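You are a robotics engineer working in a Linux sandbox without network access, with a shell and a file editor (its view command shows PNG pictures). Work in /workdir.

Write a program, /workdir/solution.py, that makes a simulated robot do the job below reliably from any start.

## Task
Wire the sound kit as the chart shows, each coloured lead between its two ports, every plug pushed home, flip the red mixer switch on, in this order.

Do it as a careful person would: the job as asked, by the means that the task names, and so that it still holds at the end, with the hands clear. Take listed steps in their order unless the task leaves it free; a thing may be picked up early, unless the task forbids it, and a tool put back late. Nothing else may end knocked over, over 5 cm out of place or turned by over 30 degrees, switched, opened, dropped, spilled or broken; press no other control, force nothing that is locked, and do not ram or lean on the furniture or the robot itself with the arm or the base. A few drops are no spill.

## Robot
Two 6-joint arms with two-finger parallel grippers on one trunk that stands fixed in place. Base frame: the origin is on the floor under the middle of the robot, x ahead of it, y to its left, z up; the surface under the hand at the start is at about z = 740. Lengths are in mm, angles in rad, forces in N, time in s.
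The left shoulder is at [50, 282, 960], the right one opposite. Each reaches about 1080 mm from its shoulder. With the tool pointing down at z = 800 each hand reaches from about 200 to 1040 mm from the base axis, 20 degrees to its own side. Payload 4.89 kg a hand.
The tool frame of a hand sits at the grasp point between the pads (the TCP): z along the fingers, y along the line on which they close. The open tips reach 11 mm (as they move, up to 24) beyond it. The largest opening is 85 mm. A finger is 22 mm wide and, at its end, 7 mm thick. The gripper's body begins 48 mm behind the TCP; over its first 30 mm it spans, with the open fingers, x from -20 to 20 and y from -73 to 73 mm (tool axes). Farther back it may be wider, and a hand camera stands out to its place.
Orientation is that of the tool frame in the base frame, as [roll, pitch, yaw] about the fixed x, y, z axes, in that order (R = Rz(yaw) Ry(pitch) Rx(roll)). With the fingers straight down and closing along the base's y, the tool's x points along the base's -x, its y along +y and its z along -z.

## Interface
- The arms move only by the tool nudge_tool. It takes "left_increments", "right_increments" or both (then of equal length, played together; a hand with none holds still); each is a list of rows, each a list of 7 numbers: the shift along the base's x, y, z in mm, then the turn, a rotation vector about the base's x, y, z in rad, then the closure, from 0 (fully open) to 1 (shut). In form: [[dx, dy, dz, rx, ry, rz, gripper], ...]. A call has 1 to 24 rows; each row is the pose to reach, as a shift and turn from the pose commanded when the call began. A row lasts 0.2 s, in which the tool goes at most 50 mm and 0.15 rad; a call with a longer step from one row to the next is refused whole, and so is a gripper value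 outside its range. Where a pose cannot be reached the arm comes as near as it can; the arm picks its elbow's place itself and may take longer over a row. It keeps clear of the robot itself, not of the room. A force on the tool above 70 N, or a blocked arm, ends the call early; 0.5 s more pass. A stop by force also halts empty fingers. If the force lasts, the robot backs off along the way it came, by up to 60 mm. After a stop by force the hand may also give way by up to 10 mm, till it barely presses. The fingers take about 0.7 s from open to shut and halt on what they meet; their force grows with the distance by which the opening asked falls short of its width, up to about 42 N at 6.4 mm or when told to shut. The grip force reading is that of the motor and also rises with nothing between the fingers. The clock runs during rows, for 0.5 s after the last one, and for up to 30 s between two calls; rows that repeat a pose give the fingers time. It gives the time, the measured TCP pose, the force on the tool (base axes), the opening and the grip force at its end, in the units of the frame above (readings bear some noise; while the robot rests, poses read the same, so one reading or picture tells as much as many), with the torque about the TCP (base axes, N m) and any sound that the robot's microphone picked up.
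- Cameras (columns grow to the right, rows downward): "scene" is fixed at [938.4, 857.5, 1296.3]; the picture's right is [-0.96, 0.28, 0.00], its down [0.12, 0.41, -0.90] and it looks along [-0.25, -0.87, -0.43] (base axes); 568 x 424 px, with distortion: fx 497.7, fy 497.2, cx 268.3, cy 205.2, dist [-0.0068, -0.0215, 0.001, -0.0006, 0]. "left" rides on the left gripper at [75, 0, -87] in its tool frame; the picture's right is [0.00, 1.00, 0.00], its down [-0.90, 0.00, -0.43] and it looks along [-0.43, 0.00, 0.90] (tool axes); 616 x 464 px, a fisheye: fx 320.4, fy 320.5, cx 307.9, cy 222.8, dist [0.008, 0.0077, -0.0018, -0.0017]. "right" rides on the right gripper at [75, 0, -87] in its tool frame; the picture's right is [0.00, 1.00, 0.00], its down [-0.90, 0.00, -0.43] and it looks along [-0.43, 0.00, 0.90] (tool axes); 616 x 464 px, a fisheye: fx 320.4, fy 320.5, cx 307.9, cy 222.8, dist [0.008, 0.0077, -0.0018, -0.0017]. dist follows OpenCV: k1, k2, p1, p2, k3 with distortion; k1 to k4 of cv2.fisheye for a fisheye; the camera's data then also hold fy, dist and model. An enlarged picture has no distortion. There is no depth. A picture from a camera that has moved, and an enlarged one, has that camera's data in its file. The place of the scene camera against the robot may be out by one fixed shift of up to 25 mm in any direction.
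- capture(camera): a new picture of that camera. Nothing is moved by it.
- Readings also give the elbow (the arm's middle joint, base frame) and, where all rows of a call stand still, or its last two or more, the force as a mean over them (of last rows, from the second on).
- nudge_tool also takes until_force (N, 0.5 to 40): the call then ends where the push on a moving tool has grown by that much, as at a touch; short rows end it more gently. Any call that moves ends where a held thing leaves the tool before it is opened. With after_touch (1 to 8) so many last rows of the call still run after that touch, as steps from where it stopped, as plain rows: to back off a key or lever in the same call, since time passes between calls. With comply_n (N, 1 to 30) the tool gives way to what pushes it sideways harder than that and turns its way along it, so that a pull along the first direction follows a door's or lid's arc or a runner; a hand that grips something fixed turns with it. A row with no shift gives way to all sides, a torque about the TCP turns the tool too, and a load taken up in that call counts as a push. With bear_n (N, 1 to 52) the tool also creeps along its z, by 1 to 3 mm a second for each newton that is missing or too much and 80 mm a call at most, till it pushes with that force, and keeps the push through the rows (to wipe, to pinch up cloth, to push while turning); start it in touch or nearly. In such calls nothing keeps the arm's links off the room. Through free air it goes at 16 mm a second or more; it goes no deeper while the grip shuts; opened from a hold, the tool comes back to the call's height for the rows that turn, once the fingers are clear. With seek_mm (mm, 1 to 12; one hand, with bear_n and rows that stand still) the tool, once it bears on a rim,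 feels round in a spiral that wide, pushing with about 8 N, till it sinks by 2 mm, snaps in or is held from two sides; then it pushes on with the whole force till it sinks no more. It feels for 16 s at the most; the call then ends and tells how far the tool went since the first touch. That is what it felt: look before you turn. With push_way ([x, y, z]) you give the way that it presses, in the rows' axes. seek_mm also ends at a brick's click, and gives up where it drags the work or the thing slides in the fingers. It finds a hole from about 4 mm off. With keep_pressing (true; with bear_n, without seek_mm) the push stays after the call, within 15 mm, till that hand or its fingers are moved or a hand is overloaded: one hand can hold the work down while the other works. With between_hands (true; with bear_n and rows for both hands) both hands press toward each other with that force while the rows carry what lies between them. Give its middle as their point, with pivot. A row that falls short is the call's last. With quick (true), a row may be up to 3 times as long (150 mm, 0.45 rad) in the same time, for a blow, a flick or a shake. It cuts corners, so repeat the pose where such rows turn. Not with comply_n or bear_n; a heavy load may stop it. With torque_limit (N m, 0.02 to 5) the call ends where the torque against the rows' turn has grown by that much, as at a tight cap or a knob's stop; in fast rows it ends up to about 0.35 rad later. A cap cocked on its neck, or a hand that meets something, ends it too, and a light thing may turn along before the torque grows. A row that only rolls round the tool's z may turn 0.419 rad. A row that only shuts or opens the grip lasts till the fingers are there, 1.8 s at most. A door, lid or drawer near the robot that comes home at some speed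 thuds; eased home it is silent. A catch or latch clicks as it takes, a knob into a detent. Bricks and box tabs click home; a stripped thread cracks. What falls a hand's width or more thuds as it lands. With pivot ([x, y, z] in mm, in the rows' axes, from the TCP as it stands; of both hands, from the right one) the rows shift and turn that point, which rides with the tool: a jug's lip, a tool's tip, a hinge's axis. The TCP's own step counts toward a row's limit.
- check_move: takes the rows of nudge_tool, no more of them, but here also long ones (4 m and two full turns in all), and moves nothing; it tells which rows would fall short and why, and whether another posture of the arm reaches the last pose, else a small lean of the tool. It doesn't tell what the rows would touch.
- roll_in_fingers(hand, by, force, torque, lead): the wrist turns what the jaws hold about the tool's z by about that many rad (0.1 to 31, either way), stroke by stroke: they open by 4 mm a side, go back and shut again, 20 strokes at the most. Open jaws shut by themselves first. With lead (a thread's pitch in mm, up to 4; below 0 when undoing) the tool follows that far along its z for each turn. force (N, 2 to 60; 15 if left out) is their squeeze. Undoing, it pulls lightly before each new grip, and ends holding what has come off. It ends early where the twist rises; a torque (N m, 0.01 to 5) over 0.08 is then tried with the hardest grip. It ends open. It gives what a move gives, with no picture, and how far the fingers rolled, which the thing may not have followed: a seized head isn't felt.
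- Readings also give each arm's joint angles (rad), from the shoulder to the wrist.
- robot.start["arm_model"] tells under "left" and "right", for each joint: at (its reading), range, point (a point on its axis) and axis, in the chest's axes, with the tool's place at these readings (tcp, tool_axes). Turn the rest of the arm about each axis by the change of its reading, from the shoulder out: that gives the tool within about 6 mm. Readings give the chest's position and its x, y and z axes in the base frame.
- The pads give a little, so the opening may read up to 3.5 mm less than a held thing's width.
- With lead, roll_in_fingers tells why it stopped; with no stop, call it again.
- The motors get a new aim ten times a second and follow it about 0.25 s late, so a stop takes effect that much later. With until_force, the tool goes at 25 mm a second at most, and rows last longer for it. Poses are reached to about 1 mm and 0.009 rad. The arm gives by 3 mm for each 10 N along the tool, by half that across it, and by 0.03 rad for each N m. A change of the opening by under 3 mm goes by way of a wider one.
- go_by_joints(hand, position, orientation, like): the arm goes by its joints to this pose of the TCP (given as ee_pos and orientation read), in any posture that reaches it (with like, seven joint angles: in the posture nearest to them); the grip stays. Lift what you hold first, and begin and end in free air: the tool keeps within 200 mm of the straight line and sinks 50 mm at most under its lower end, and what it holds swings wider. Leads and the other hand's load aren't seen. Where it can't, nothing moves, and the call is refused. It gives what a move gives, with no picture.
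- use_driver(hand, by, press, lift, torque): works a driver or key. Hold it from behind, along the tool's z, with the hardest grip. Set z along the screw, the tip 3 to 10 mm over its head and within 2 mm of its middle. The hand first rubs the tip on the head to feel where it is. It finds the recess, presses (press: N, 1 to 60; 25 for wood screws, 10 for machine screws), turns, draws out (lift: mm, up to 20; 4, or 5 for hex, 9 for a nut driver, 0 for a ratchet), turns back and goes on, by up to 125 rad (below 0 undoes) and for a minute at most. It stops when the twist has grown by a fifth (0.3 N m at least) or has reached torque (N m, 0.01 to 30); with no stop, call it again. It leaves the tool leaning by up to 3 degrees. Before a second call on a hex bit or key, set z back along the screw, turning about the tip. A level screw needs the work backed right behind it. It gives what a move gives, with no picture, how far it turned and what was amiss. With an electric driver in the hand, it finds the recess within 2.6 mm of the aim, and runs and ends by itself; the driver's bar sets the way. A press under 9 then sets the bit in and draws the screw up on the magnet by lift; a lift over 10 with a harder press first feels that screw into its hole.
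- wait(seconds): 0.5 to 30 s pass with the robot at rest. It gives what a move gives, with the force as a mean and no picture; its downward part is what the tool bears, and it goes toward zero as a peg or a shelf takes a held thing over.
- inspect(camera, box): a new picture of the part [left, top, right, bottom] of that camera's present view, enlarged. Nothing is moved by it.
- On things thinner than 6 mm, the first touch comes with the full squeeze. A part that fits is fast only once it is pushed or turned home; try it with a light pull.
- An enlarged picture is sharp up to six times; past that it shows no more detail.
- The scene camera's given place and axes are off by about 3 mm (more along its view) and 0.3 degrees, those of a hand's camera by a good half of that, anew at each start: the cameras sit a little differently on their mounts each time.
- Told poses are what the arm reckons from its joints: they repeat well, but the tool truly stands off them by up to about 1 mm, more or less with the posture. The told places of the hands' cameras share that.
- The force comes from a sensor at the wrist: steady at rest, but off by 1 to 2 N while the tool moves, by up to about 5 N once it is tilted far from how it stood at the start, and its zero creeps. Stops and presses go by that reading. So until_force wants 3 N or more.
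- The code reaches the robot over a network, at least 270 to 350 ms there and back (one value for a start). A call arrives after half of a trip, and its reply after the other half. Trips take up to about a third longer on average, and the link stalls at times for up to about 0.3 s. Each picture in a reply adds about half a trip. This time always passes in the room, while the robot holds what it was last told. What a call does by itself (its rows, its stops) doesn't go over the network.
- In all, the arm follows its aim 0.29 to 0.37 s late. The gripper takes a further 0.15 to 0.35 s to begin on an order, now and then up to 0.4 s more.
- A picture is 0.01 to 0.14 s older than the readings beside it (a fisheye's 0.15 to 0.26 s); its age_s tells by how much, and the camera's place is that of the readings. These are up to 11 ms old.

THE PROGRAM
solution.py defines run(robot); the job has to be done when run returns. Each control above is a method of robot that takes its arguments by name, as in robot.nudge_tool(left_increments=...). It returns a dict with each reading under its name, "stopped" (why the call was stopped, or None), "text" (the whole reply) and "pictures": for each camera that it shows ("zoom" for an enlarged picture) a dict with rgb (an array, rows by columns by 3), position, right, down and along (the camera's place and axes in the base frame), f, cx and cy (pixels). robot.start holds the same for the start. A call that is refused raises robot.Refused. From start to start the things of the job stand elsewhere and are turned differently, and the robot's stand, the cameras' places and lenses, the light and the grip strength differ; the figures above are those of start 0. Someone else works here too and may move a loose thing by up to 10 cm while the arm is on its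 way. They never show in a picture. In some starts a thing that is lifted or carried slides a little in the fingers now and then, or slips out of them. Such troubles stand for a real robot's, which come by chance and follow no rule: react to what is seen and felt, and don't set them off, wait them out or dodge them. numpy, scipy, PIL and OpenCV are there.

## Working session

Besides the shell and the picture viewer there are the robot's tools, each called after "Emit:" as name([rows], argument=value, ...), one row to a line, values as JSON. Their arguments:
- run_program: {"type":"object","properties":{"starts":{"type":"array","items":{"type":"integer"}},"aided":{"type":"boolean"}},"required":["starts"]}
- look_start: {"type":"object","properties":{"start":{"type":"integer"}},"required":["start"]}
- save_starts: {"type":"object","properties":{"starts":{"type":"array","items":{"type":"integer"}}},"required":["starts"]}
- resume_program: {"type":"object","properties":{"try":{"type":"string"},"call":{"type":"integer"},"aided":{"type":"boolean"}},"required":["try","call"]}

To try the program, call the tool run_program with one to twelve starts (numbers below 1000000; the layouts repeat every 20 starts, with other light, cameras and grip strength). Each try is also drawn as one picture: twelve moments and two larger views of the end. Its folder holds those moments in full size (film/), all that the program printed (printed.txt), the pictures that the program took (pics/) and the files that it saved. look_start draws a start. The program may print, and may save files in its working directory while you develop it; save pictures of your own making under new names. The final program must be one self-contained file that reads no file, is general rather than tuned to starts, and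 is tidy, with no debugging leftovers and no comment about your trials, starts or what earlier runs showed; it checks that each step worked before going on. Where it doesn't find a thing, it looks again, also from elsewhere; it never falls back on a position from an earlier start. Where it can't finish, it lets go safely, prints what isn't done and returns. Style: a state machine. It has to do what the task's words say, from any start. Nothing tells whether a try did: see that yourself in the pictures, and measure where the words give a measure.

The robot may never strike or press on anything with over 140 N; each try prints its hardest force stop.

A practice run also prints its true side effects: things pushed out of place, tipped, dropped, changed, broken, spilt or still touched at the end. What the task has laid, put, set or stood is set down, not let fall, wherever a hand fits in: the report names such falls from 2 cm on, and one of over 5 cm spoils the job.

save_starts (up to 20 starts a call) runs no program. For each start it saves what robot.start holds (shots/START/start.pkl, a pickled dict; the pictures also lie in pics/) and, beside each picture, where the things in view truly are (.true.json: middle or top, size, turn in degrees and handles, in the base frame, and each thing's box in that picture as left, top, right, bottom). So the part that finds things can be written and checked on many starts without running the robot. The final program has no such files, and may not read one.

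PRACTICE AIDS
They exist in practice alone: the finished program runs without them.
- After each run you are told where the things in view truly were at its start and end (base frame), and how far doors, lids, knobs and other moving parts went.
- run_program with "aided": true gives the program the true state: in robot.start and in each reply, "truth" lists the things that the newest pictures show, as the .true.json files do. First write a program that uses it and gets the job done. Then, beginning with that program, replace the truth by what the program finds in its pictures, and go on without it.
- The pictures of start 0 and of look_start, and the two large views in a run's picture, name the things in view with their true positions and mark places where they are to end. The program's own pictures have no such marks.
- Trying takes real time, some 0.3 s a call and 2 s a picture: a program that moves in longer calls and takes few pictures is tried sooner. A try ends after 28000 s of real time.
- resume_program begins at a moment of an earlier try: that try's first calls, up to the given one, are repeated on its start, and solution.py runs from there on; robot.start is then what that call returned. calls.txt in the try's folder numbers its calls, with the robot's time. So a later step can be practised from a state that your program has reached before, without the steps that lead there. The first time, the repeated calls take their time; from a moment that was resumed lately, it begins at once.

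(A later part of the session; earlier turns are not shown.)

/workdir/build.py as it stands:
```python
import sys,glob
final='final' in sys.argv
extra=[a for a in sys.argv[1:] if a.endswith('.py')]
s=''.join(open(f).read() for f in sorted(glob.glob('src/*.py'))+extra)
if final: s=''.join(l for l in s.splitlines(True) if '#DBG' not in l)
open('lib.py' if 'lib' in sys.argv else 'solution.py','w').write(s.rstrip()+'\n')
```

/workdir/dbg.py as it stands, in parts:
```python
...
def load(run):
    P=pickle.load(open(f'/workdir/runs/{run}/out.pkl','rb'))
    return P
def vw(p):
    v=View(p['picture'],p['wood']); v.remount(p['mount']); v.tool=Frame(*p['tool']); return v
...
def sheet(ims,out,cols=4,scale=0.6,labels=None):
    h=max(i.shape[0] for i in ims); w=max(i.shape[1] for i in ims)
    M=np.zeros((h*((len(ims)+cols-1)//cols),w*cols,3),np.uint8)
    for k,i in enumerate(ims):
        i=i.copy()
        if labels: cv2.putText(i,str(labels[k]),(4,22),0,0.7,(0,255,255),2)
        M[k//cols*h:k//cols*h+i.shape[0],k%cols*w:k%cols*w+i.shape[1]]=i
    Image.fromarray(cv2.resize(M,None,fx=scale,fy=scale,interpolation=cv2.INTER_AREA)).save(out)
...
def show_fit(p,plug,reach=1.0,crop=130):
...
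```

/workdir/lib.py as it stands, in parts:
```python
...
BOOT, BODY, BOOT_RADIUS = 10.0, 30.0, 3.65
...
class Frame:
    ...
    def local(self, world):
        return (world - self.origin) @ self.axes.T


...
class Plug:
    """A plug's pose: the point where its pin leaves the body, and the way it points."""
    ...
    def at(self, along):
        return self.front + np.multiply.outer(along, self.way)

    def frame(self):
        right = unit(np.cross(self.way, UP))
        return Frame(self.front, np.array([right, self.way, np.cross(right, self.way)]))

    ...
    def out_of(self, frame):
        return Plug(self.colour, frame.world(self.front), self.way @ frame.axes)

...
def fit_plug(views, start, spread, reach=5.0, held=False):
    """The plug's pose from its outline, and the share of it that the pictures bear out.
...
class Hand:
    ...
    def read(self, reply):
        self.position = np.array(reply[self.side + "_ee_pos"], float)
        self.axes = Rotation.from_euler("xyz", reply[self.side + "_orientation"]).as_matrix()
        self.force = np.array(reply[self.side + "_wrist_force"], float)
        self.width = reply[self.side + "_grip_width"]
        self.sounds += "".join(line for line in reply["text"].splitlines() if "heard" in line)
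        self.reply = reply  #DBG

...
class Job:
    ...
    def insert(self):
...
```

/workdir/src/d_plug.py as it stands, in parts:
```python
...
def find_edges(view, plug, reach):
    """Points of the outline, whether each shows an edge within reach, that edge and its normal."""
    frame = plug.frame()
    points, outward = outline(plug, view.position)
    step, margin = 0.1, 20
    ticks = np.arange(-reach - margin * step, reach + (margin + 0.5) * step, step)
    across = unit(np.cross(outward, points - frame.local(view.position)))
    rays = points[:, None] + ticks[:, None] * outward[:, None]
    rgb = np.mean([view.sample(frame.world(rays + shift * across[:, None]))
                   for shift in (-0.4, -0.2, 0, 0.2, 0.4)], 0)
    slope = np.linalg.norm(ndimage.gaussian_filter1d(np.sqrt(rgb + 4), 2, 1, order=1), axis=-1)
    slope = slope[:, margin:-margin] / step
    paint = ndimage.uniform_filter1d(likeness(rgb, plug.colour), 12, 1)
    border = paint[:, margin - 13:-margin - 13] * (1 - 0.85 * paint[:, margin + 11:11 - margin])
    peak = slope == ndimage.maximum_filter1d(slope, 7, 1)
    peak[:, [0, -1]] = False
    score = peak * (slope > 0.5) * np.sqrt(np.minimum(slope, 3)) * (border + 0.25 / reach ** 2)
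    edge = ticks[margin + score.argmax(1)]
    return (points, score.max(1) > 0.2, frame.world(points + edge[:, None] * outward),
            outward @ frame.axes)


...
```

View /workdir/tmp/m.png

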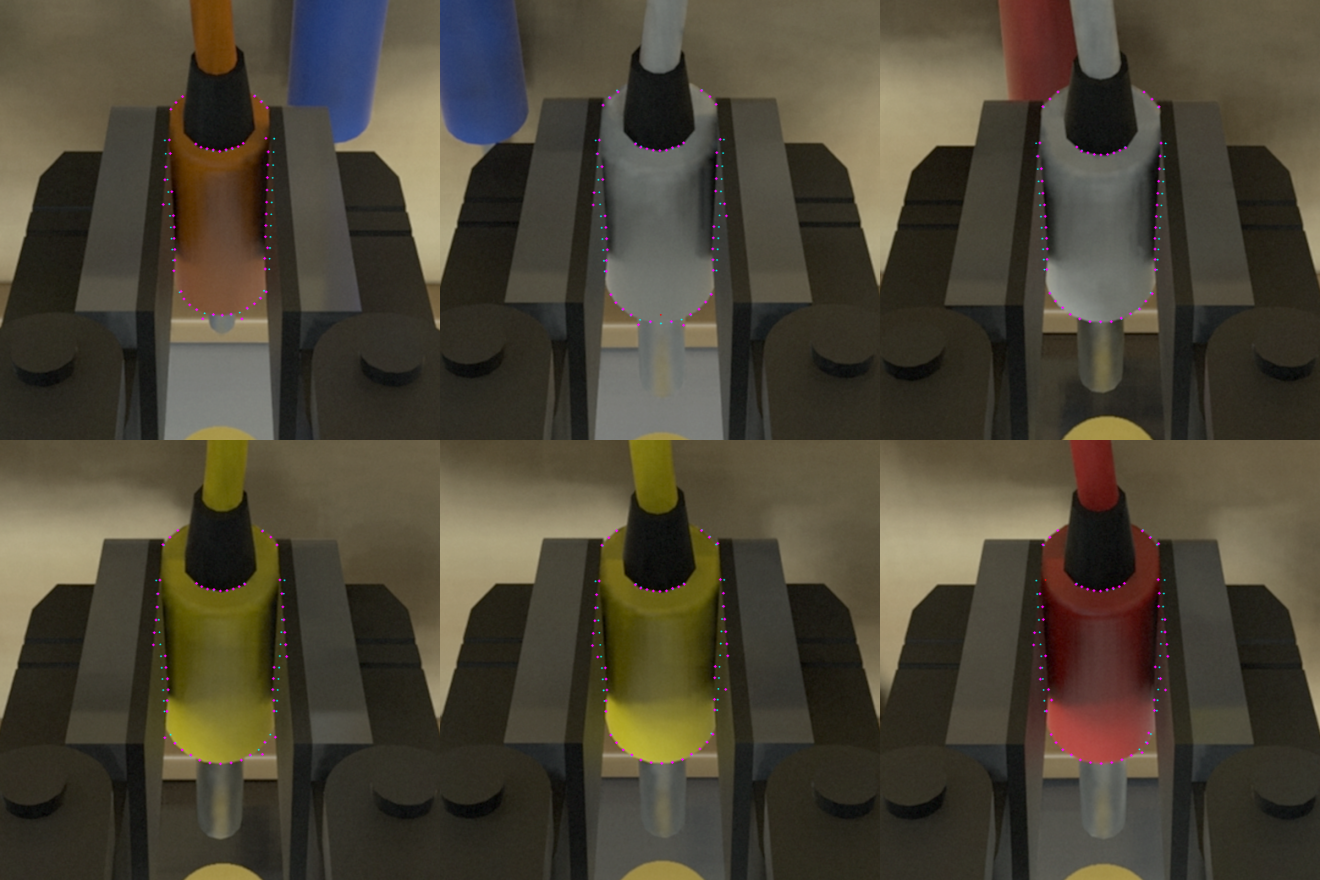

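```bash
cd /workdir && cat > tmp/t14.py <<'E'
import sys; sys.path.insert(0,'.')
from dbg import *
import time
H=pickle.load(open('tmp/held.pkl','rb')); rng=np.random.default_rng(0)
def shifted(plug,along,up,pitch):
    f=plug.frame(); way=np.array([0,np.cos(pitch),np.sin(pitch)])
    return Plug(plug.colour,np.array([0,along-20,up])+20*way,way).out_of(f)
def fit_held(view,start):
    plug,share=fit_plug([view],start,[1.2,1.2,0.5,0.01,0.03],2,held=True)
    if share>=0.8: return plug,share,0
    fits=[]
    for along,pitch in itertools.product((0,-5,5,-10,10),(0,-0.2,0.2)):
        p,s=fit_plug([view],shifted(start,along,0,pitch),[1.2,4,2,0.01,0.12],3.5,held=True)
        fits.append((s-0.004*abs(along)-0.1*abs(pitch),p,s))
    _,p,s=max(fits,key=lambda f:f[0])
    return (p,s,1) if s>share+0.05 else (plug,share,0)
if __name__=='__main__':
  for name,(sa,su,sp) in dict(none=(0.7,0.4,0.01),along=(5,0.4,0.01),down=(0.7,2.5,0.01),pitch=(0.7,0.4,0.15),all=(4,2,0.12)).items():
    E=[];t=time.time()
    for p in H[::2]:
        v=vw(p); true=Plug(*p['plug'])
        start=shifted(true,rng.normal()*sa,rng.normal()*su,rng.normal()*sp)
        q,s,w=fit_held(v,start)
        e=true.frame().local(q.at(q.pin))-[0,q.pin,0]; e0=true.frame().local(start.at(q.pin))-[0,q.pin,0]
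        E.append([*e,np.degrees(np.arcsin(q.way[2])-np.arcsin(true.way[2])),s,w,e0[2]])
    E=np.array(E); print(name,'tip z err pct50/90/max',np.percentile(abs(E[:,2]),[50,90,100]).round(1),'start',np.percentile(abs(E[:,6]),[50,90,100]).round(1),'along',np.percentile(abs(E[:,1]),[50,90,100]).round(1),'pitch',np.percentile(abs(E[:,3]),[50,90,100]).round(1),'share',np.percentile(E[:,4],[0,10,50]).round(2),'wide',E[:,5].mean().round(2),round((time.time()-t)/len(E),2))
E
python3 tmp/t14.py
```

```text
none tip z err pct50/90/max [ 0.1  0.3 14. ] start [0.4 0.8 1.6] along [0.3 0.6 9.3] pitch [ 0.1  0.4 12. ] share [0.64 0.89 0.96] wide 0.08 0.1
along tip z err pct50/90/max [ 0.2  4.4 16.3] start [0.4 0.9 1.4] along [0.5 3.  6.9] pitch [ 0.2  5.1 21. ] share [0.71 0.88 0.96] wide 0.28 0.27
down tip z err pct50/90/max [ 0.6  1.1 12.4] start [2.2 4.2 8.3] along [1.6 2.9 9.3] pitch [ 0.7  1.2 13.6] share [0.57 0.93 0.96] wide 0.25 0.24
pitch tip z err pct50/90/max [ 0.1  0.6 15. ] start [ 4.2  8.4 21.7] along [ 0.3  0.9 13.8] pitch [ 0.2  0.6 21.5] share [0.64 0.91 0.96] wide 0.25 0.31
all tip z err pct50/90/max [ 0.4  3.4 20.8] start [ 4.6 10.4 14.1] along [1.  3.9 9.8] pitch [ 0.6  6.8 21.6] share [0.68 0.82 0.96] wide 0.44 0.4
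```

```bash
cd /workdir && cat > tmp/t15.py <<'E'
import sys; sys.path.insert(0,'.'); sys.path.insert(0,'tmp')
from t14 import *
ims=[];lab=[]
for p in H:
    v=vw(p); true=Plug(*p['plug'])
    start=shifted(true,rng.normal()*3,rng.normal()*1,rng.normal()*0.08)
    q,s,w=fit_held(v,start)
    e=true.frame().local(q.at(q.pin))-[0,q.pin,0]
    if abs(e[2])>2 or s<0.8:
        print(p['run'],p['i'],q.colour,e.round(1),round(s,2),w); ims.append(show_fit(p,q,crop=200)); lab.append(f"{p['run']} {p['i']} {e[2]:.1f} {s:.2f}")
sheet(ims[:12],'tmp/m.png',4,0.45,lab)
E
python3 tmp/t15.py
```

```text
011_start1 25 white [ 0.   1.7 -4.3] 0.86 0
011_start2 83 green [  1.7   7.6 -16.1] 0.71 1
011_start3 79 green [ 1.7 -1.7  1.5] 0.71 0
011_start4 37 yellow [ 0.   1.4 -4. ] 0.82 0
011_start5 73 green [ -1.  -10.4   2.9] 0.93 1
011_start6 43 yellow [-0.1  2.6 -4.5] 0.89 0
011_start6 49 red [ 0.1  4.5 -5.3] 0.89 0
011_start6 87 green [ -0.1  -1.3 -12.4] 0.75 1
```

View /workdir/tmp/m.png

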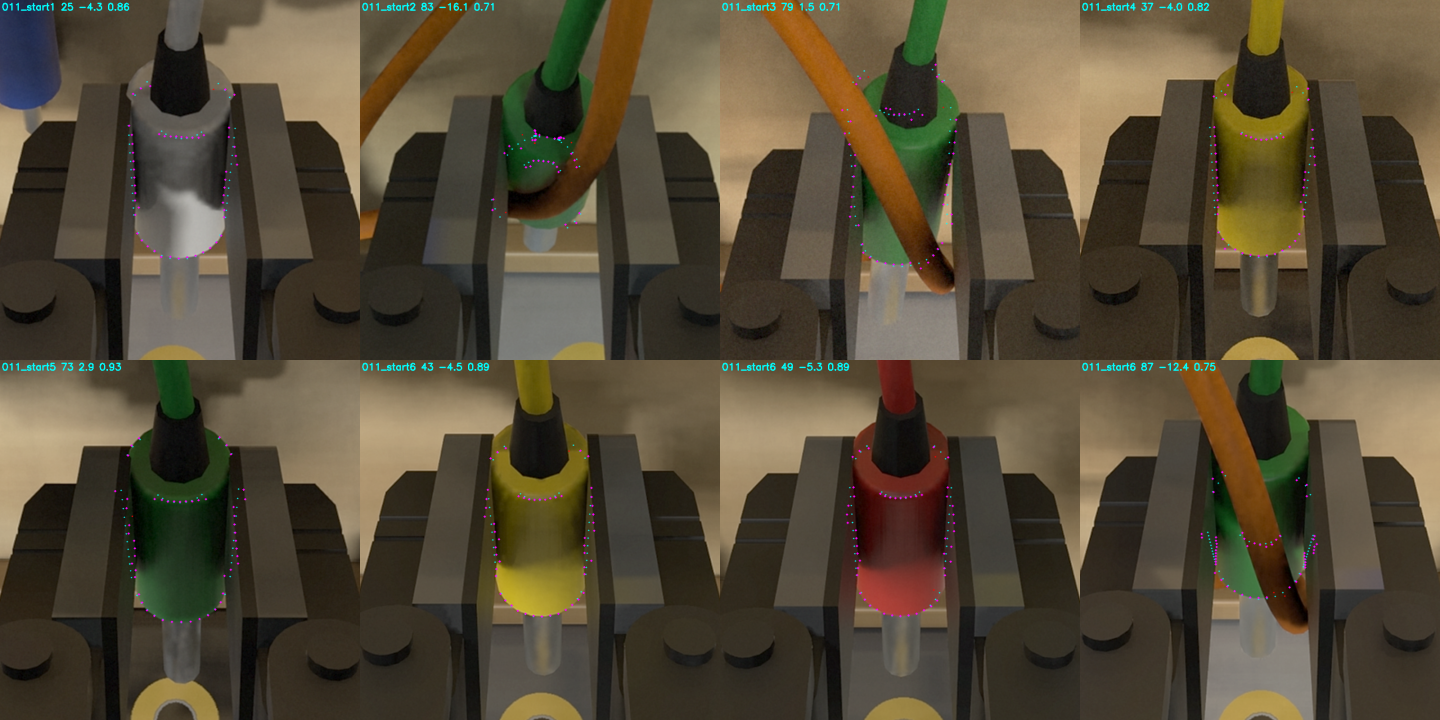

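```bash
cd /workdir && python3 - <<'E'
s=open('src/d_plug.py').read()
s=s.replace('''    peak[:, [0, -1]] = False
''','''    peak[:, [0, -1]] = False
    boot = np.hypot(points[:, 0], points[:, 2]) < BOOT_RADIUS + 0.1
    light = ndimage.uniform_filter1d(rgb[boot].max(-1), 8, 1)
    peak[boot] &= light[:, margin + 8:8 - margin] < 0.55 * light[:, margin - 8:-margin - 8]
''')
open('src/d_plug.py','w').write(s)
E
python3 build.py lib && python3 tmp/t14.py && python3 tmp/t15.py && python3 - <<'E'
import sys; sys.path.insert(0,'/workdir'); sys.path.insert(0,'/workdir/tmp')
from t14 import *
print(np.sort([round(fit_plug([vw(p)],Plug(*p['plug']),[1.2,1.2,0.5,0.01,0.03],2,held=True)[1],2) for p in H]))
E
```

```text
none tip z err pct50/90/max [ 0.1  0.3 14.4] start [0.4 0.8 1.6] along [0.3 0.6 6.1] pitch [ 0.1  0.4 12.7] share [0.52 0.89 0.96] wide 0.08 0.15
along tip z err pct50/90/max [ 0.2  0.6 10.1] start [0.4 0.9 1.4] along [0.5 1.4 4.6] pitch [ 0.2  0.7 15.9] share [0.54 0.89 0.96] wide 0.25 0.28
down tip z err pct50/90/max [0.6 2.4 9.7] start [2.2 4.2 8.3] along [1.7 3.1 7.3] pitch [ 0.7  1.3 15.9] share [0.54 0.89 0.96] wide 0.17 0.26
pitch tip z err pct50/90/max [ 0.1  0.6 19.7] start [ 4.2  8.4 21.7] along [0.3 0.9 6.9] pitch [ 0.2  0.6 29.4] share [0.55 0.89 0.96] wide 0.22 0.22
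all tip z err pct50/90/max [ 0.3  1.6 20.8] start [ 4.6 10.4 14.1] along [0.7 3.5 4.3] pitch [ 0.4  1.5 20.2] share [0.56 0.91 1.  ] wide 0.58 0.58
011_start1 31 white [ 0.  -2.8  4. ] 0.89 0
011_start2 83 green [  0.7   4.7 -10.3] 0.61 1
011_start3 79 green [ 0.3 -0.4  0.9] 0.58 0
011_start5 73 green [-0.9 -0.7  3.9] 1.0 1
011_start6 87 green [ 0.2 -3.8  0.5] 0.67 1
[0.43000001 0.46000001 0.54       0.54000002 0.86       0.89       0.89       0.89       0.89       0.89       0.89       0.89       0.89       0.89       0.89       0.93       0.93       0.93
 0.93       0.93       0.93       0.93       0.96       0.96       0.96       0.96       0.96       0.96       0.96       0.96       0.96       0.96       0.96       0.96       0.96       0.96
 0.96       0.96       0.96       0.96       0.96       0.96       0.96       0.96       0.96       0.96       0.96       0.96       0.96       0.96       0.96       1.         1.         1.
 1.         1.         1.         1.         1.         1.         1.         1.         1.         1.         1.         1.         1.         1.         1.         1.         1.        ]
```

```bash
cd /workdir && cat runs/011_start{1,3,5}/printed.txt | grep -h "entry\|seek" | cut -c1-80 | head -40; cat runs/011_start*/printed.txt | grep -h "grasp [0-9]*\.[0-9]" | awk '{printf "%s ",$2}'; echo; cat runs/011_start*/printed.txt | grep -h "ring" | tr -d '\n' | sed 's/  ring//g'; echo; grep -h "down" runs/011_start*/printed.txt | grep -v True; cat runs/011_start*/printed.txt | grep lying | awk '{for(i=1;i<=NF;i++) if($i=="share") printf "%s ",$(i+1)}'
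```

```text
  entry True [ 0.1 -6.7  0.3] [-0.1 -2.8  2.7]
  entry True [ 0.2 -6.8  0.3] [ 1.8 -3.   1. ]
  entry True [  0.3 -22.3   0.6] [1.2 0.4 1.9]
  entry True [  0.2 -22.8  -1.8] [ 0.1 -2.3 -1.5]
  entry True [  0.1 -22.2   0.2] [ 2.  -0.5  1.2]
  entry True [  0.2 -21.8  -0.1] [-0.   0.4  1.6]
  entry True [  0.  -21.9  -0.2] [ 2.9 -0.6  0.4]
  entry True [  0.2 -22.1  -0.4] [0.1 0.6 0.9]
  entry True [-0.1 -6.8  0.1] [ 2.  -4.1  2.1]
  entry True [ 0.5 -7.1 -0.1] [ 2.4 -3.6  2.2]
  entry True [  0.4 -22.6  -0.3] [ 2.3 -0.3  0.5]
  entry True [ 0.3 -6.6  0.2] [-1.2 -2.7 -0.3]
  entry True [ 0.1 -7.  -0.3] [ 0.3 -2.5  1.2]
  entry True [ -0.3 -21.8  -0.1] [-0.1  0.8  0.6]
  entry True [ -0.3 -22.1   0.1] [ 1.4 -0.1  0.3]
  entry True [  0.3 -21.7  -0. ] [-0.3  0.5  0.1]
  entry True [  0.4 -21.9  -0. ] [-1.6  0.2  1. ]
  entry True [  0.1 -21.6  -0.6] [-0.8 -0.4  0.5]
  entry True [ -0.3 -22.9  -0.5] [-0.8 -0.1 -1.2]
  entry True [-0.  -7.2 -0.5] [-0.7 -3.8 -1.1]
  entry True [-0.1 -7.1 -0.6] [ 0.2 -3.1 -0.8]
  entry True [ -0.2 -21.8  -0.1] [ 0.9 -0.7 -1.2]
  entry False [  0.2 -28.   -0.1] [-0.1 -1.1  1. ]
  seek [-0.6 -4.9 -0.3] [ 0.2 -0.6 -0.1] stopped in row 3 (left hand): it sank a
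  entry True [ 0.4 -6.7  0.4] [ 0.7 -4.2  0.6]
  entry True [ 0.5 -7.8  0. ] [ 0.9 -4.4  1.2]
  entry True [  0.4 -22.3   0.4] [ 2.1 -2.6  0.8]
  entry True [  0.7 -22.2   0.1] [ 3.2 -1.1 -0.3]
  entry True [  0.  -21.6   0.3] [ 3.1 -1.6  0.4]
  entry True [  0.4 -22.   -0.1] [ 1.1 -0.8  0.7]
  entry True [  0.6 -22.2  -0.3] [ 2.3 -1.7 -0.3]
  entry True [  0.5 -22.5  -0.4] [ 1.5 -2.1 -1.3]
  entry True [ 0.5 -6.8 -0.5] [ 1.4 -3.8  0.7]
  entry True [ 0.2 -6.9  0.3] [ 1.1 -5.4  1.2]
  entry True [  1.  -22.4  -0.6] [ 1.9 -1.9 -1.6]
11.9 11.6 14.0 14.0 14.0 13.5 14.0 14.0 11.9 11.9 14.0 0.8 0.0 0.0 0.0 0.0 0.0 0.0 12.1 12.1 13.9 13.9 13.9 13.6 13.9 13.9 12.1 12.1 13.9 3.7 14.3 13.9 12.0 12.0 14.1 13.5 14.1 13.5 14.1 13.5 12.0 11.7 14.1 14.1 12.0 11.5 13.9 13.9 13.9 13.9 13.9 13.7 12.0 12.0 13.9 3.1 14.4 11.6 11.9 14.0 14.0 14.0 14.0 14.0 14.0 11.9 11.9 13.5 2.4 2.7 2.7 2.7 2.7 2.4 2.4 12.2 12.2 14.1 13.4 14.1 14.1 14.1 13.4 12.2 11.5 14.1 0.0 0.3 13.4 
 [-0.  0. -0.] [-0.2 -0.  -0.1] [ 0.1  0.  -0. ] [-0.  -0.   0.2] [0.1 0.  0.1] [-0.3 -0.   0.3] [-0.7  0.   0.5] [-0.5  0.   0.8] [-0.3  0.   0.7] [-0.5  0.   0.7] [-0.4  0.   0.5] [-0.3 -0.  -0. ] [-0.   0.   0.2] [ 0.6 -0.   0.2] [ 0.3 -0.   0.2] [0.5 0.  0.2] [0.1 0.  0.2] [-0.1  0.   0.7] [ 0.1 -0.   0.7] [0.4 0.  0.7] [0.6 0.  0.3] [0.3 0.  0.5] [-1.3 -0.  -0.1] [-1.3  0.   0. ]618 check_wiring 9 91 296 [ 0.  -0.   0.2] [ 0.1 -0.   0.4] [ 0.2 -0.   0.5] [ 0.  -0.   0.1] [ 0.3 -0.   0.4] [0.1 0.  0.2] [-0.  -0.   0.4] [-0.2  0.   0.7] [0.  0.  0.6] [-0.2 -0.   0.9] [-0.1 -0.   0.9] [-0.   0.   0.9]532 check_wiring 9 81 263 [ 0.1 -0.  -0.1] [ 0.  -0.   0.1] [ 0.5 -0.   0. ] [ 0.1 -0.   0. ] [ 0.6 -0.  -0. ] [ 0. -0. -0.] [-0.2 -0.   0.4] [ 0.4 -0.   0.3] [0.3 0.  0.6] [ 0.3 -0.   0.4] [ 0.4 -0.   0.5] [0.4 0.  0.5]585 check_wiring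 9 85 273 [ 0.2 -0.   0.3] [-0.2  0.   0.1] [ 0.2 -0.   0.1] [-0.2  0.   0.2] [ 0.2 -0.   0.3] [-0.2 -0.   0.3] [-0.8 -0.   0.8] [-0.4 -0.   0.6] [-0.5  0.   0.7] [-0.   0.   0.4] [-0.7 -0.   0.5] [-0.1 -0.  -0.3] [-0.1 -0.   0. ] [ 0.5 -0.   0.1] [0.  0.  0.5] [ 0.4 -0.   0.2] [-0.3 -0.   0.2] [0.  0.  0.4] [0.1 0.  0.9] [ 0.3 -0.   0.6] [ 0.5 -0.   0.3] [0.1 0.  0.5] [0.2 0.  0.8]621 check_wiring 9 89 294
  down False [0.5 0.  5.2] [ 0.6  0.9 10.6]
  down False [0.5 0.2 6.3] [ 0.2  0.8 10.3]
  down False [-0.6  1.3  2.2] [ 0.4  0.1 22.4]
  down False [-0.7  1.5  2.6] [ 0.2 -0.3 20.8]
  down False [0.  1.1 3.1] [ 0.   0.3 21.1]
  down False [0.1 0.8 3.1] [ 0.3 -0.7 20.9]
  down False [-0.5 -0.3  2.1] [ 0.1 -0.4 21.3]
  down False [-0.6 -0.1  4.4] [0.8 1.2 7.5]
  down False [-0.6  2.4  2.9] [1.2 0.5 9.3]
  down False [-0.8  0.6  4.1] [0.9 0.5 8.5]
  down False [-1.1  2.3  1.2] [ 0.7  0.  21.3]
  down False [-0.8  2.1  0.1] [ 1.   0.1 20.2]
  down False [0.3 1.7 0.9] [ 0.9  0.3 19.9]
  down False [-0.1  2.4  1.4] [ 0.6  0.6 20.9]
  down False [-1.   1.7  1.1] [ 0.5 -0.  20.7]
  down False [-0.1  0.9  0.9] [ 0.4 -0.3 19.2]
  down False [-0.1  0.2  4.3] [ 0.7  0.2 11.2]
  down False [-0.4  0.8  5.2] [1.  0.5 9.4]
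0.94 0.88 0.99 0.97 0.96 0.96 0.97 0.94 0.96 0.94 0.69 0.74 0.76 0.74 0.69 0.75 0.74 0.64 0.96 0.94 1.00 0.99 0.96 0.96 0.96 0.97 0.99 0.97 0.61 0.58 0.69 0.88 0.92 0.97 1.00 0.96 0.96 0.96 0.96 0.95 0.99 0.94 0.79 0.79 0.94 0.93 0.99 1.00 0.96 0.99 0.96 0.94 0.98 0.97 0.85 0.67 0.76 0.92 0.96 0.92 1.00 0.94 0.88 0.96 0.90 0.98 0.93 0.78 0.78 0.68 0.71 0.69 0.61 0.62 0.58 0.99 0.96 1.00 0.99 0.93 0.94 0.97 0.92 0.99 0.96 0.89 0.65 0.76 0.74 
```

```bash
cd /workdir && tail -32 runs/011_start1/printed.txt | cut -c1-150; tail -22 runs/011_start1/calls.txt | cut -c1-260
```

```text
  down False [-0.6  1.3  2.2] [ 0.4  0.1 22.4]
  grasp 0.0 [ 0.8 -0.1  1.2]
580 choose_plug 9 87 280
   spot green [599. -54.   7.] 70.0 0.54
585 measure_plug 9 88 283
  lying #90 green [597.  -55.1   7.3] yaw 72.3 pitch 0.4 share 0.69 | err [0.5 0.8 0.3] tilt 90
596 grasp 9 91 289
  down False [-0.7  1.5  2.6] [ 0.2 -0.3 20.8]
  grasp 0.0 [0.7 0.7 0.3]
606 choose_plug 9 91 293
   spot green [598. -54.   7.] 70.0 0.5
611 measure_plug 9 92 296
  lying #94 green [597.4 -54.9   6.8] yaw 71.9 pitch 0.9 share 0.75 | err [ 1.   1.  -0.3] tilt 90
622 grasp 9 95 302
  down False [0.  1.1 3.1] [ 0.   0.3 21.1]
  grasp 0.0 [ 0.9 -0.4  1.3]
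631 choose_plug 9 95 306
   spot green [599. -54.   7.] 70.0 0.58
636 measure_plug 9 96 309
  lying #98 green [596.9 -55.2   7.3] yaw 72.0 pitch -0.1 share 0.74 | err [0.4 0.7 0.3] tilt 90
647 grasp 9 99 315
  down False [0.1 0.8 3.1] [ 0.3 -0.7 20.9]
  grasp 0.0 [ 1.2 -0.8  1. ]
658 choose_plug 9 99 319
   spot green [598. -54.   7.] 70.0 0.52
663 measure_plug 9 100 322
  lying #102 green [596.9 -55.2   7.3] yaw 71.6 pitch 0.1 share 0.64 | err [0.4 0.7 0.3] tilt 90
673 grasp 9 103 328
  down False [-0.5 -0.3  2.1] [ 0.1 -0.4 21.3]
  grasp 0.0 [ 1.1 -0.9  1. ]
684 choose_plug 9 103 332
684 finish 9 103 332
313 645.1 s inspect
314 647.3 s nudge_tool
315 647.6 s inspect
316 650.0 s nudge_tool
317 652.4 s nudge_tool
318 655.0 s nudge_tool
319 657.5 s nudge_tool
320 659.2 s nudge_tool
321 662.8 s nudge_tool
322 663.1 s capture
323 668.4 s nudge_tool
324 668.7 s inspect
325 670.9 s nudge_tool
326 671.2 s inspect
327 673.4 s nudge_tool
328 673.8 s inspect
329 676.0 s nudge_tool
330 678.5 s nudge_tool
331 681.1 s nudge_tool
332 683.7 s nudge_tool
333 685.3 s nudge_tool
334 688.7 s nudge_tool
```

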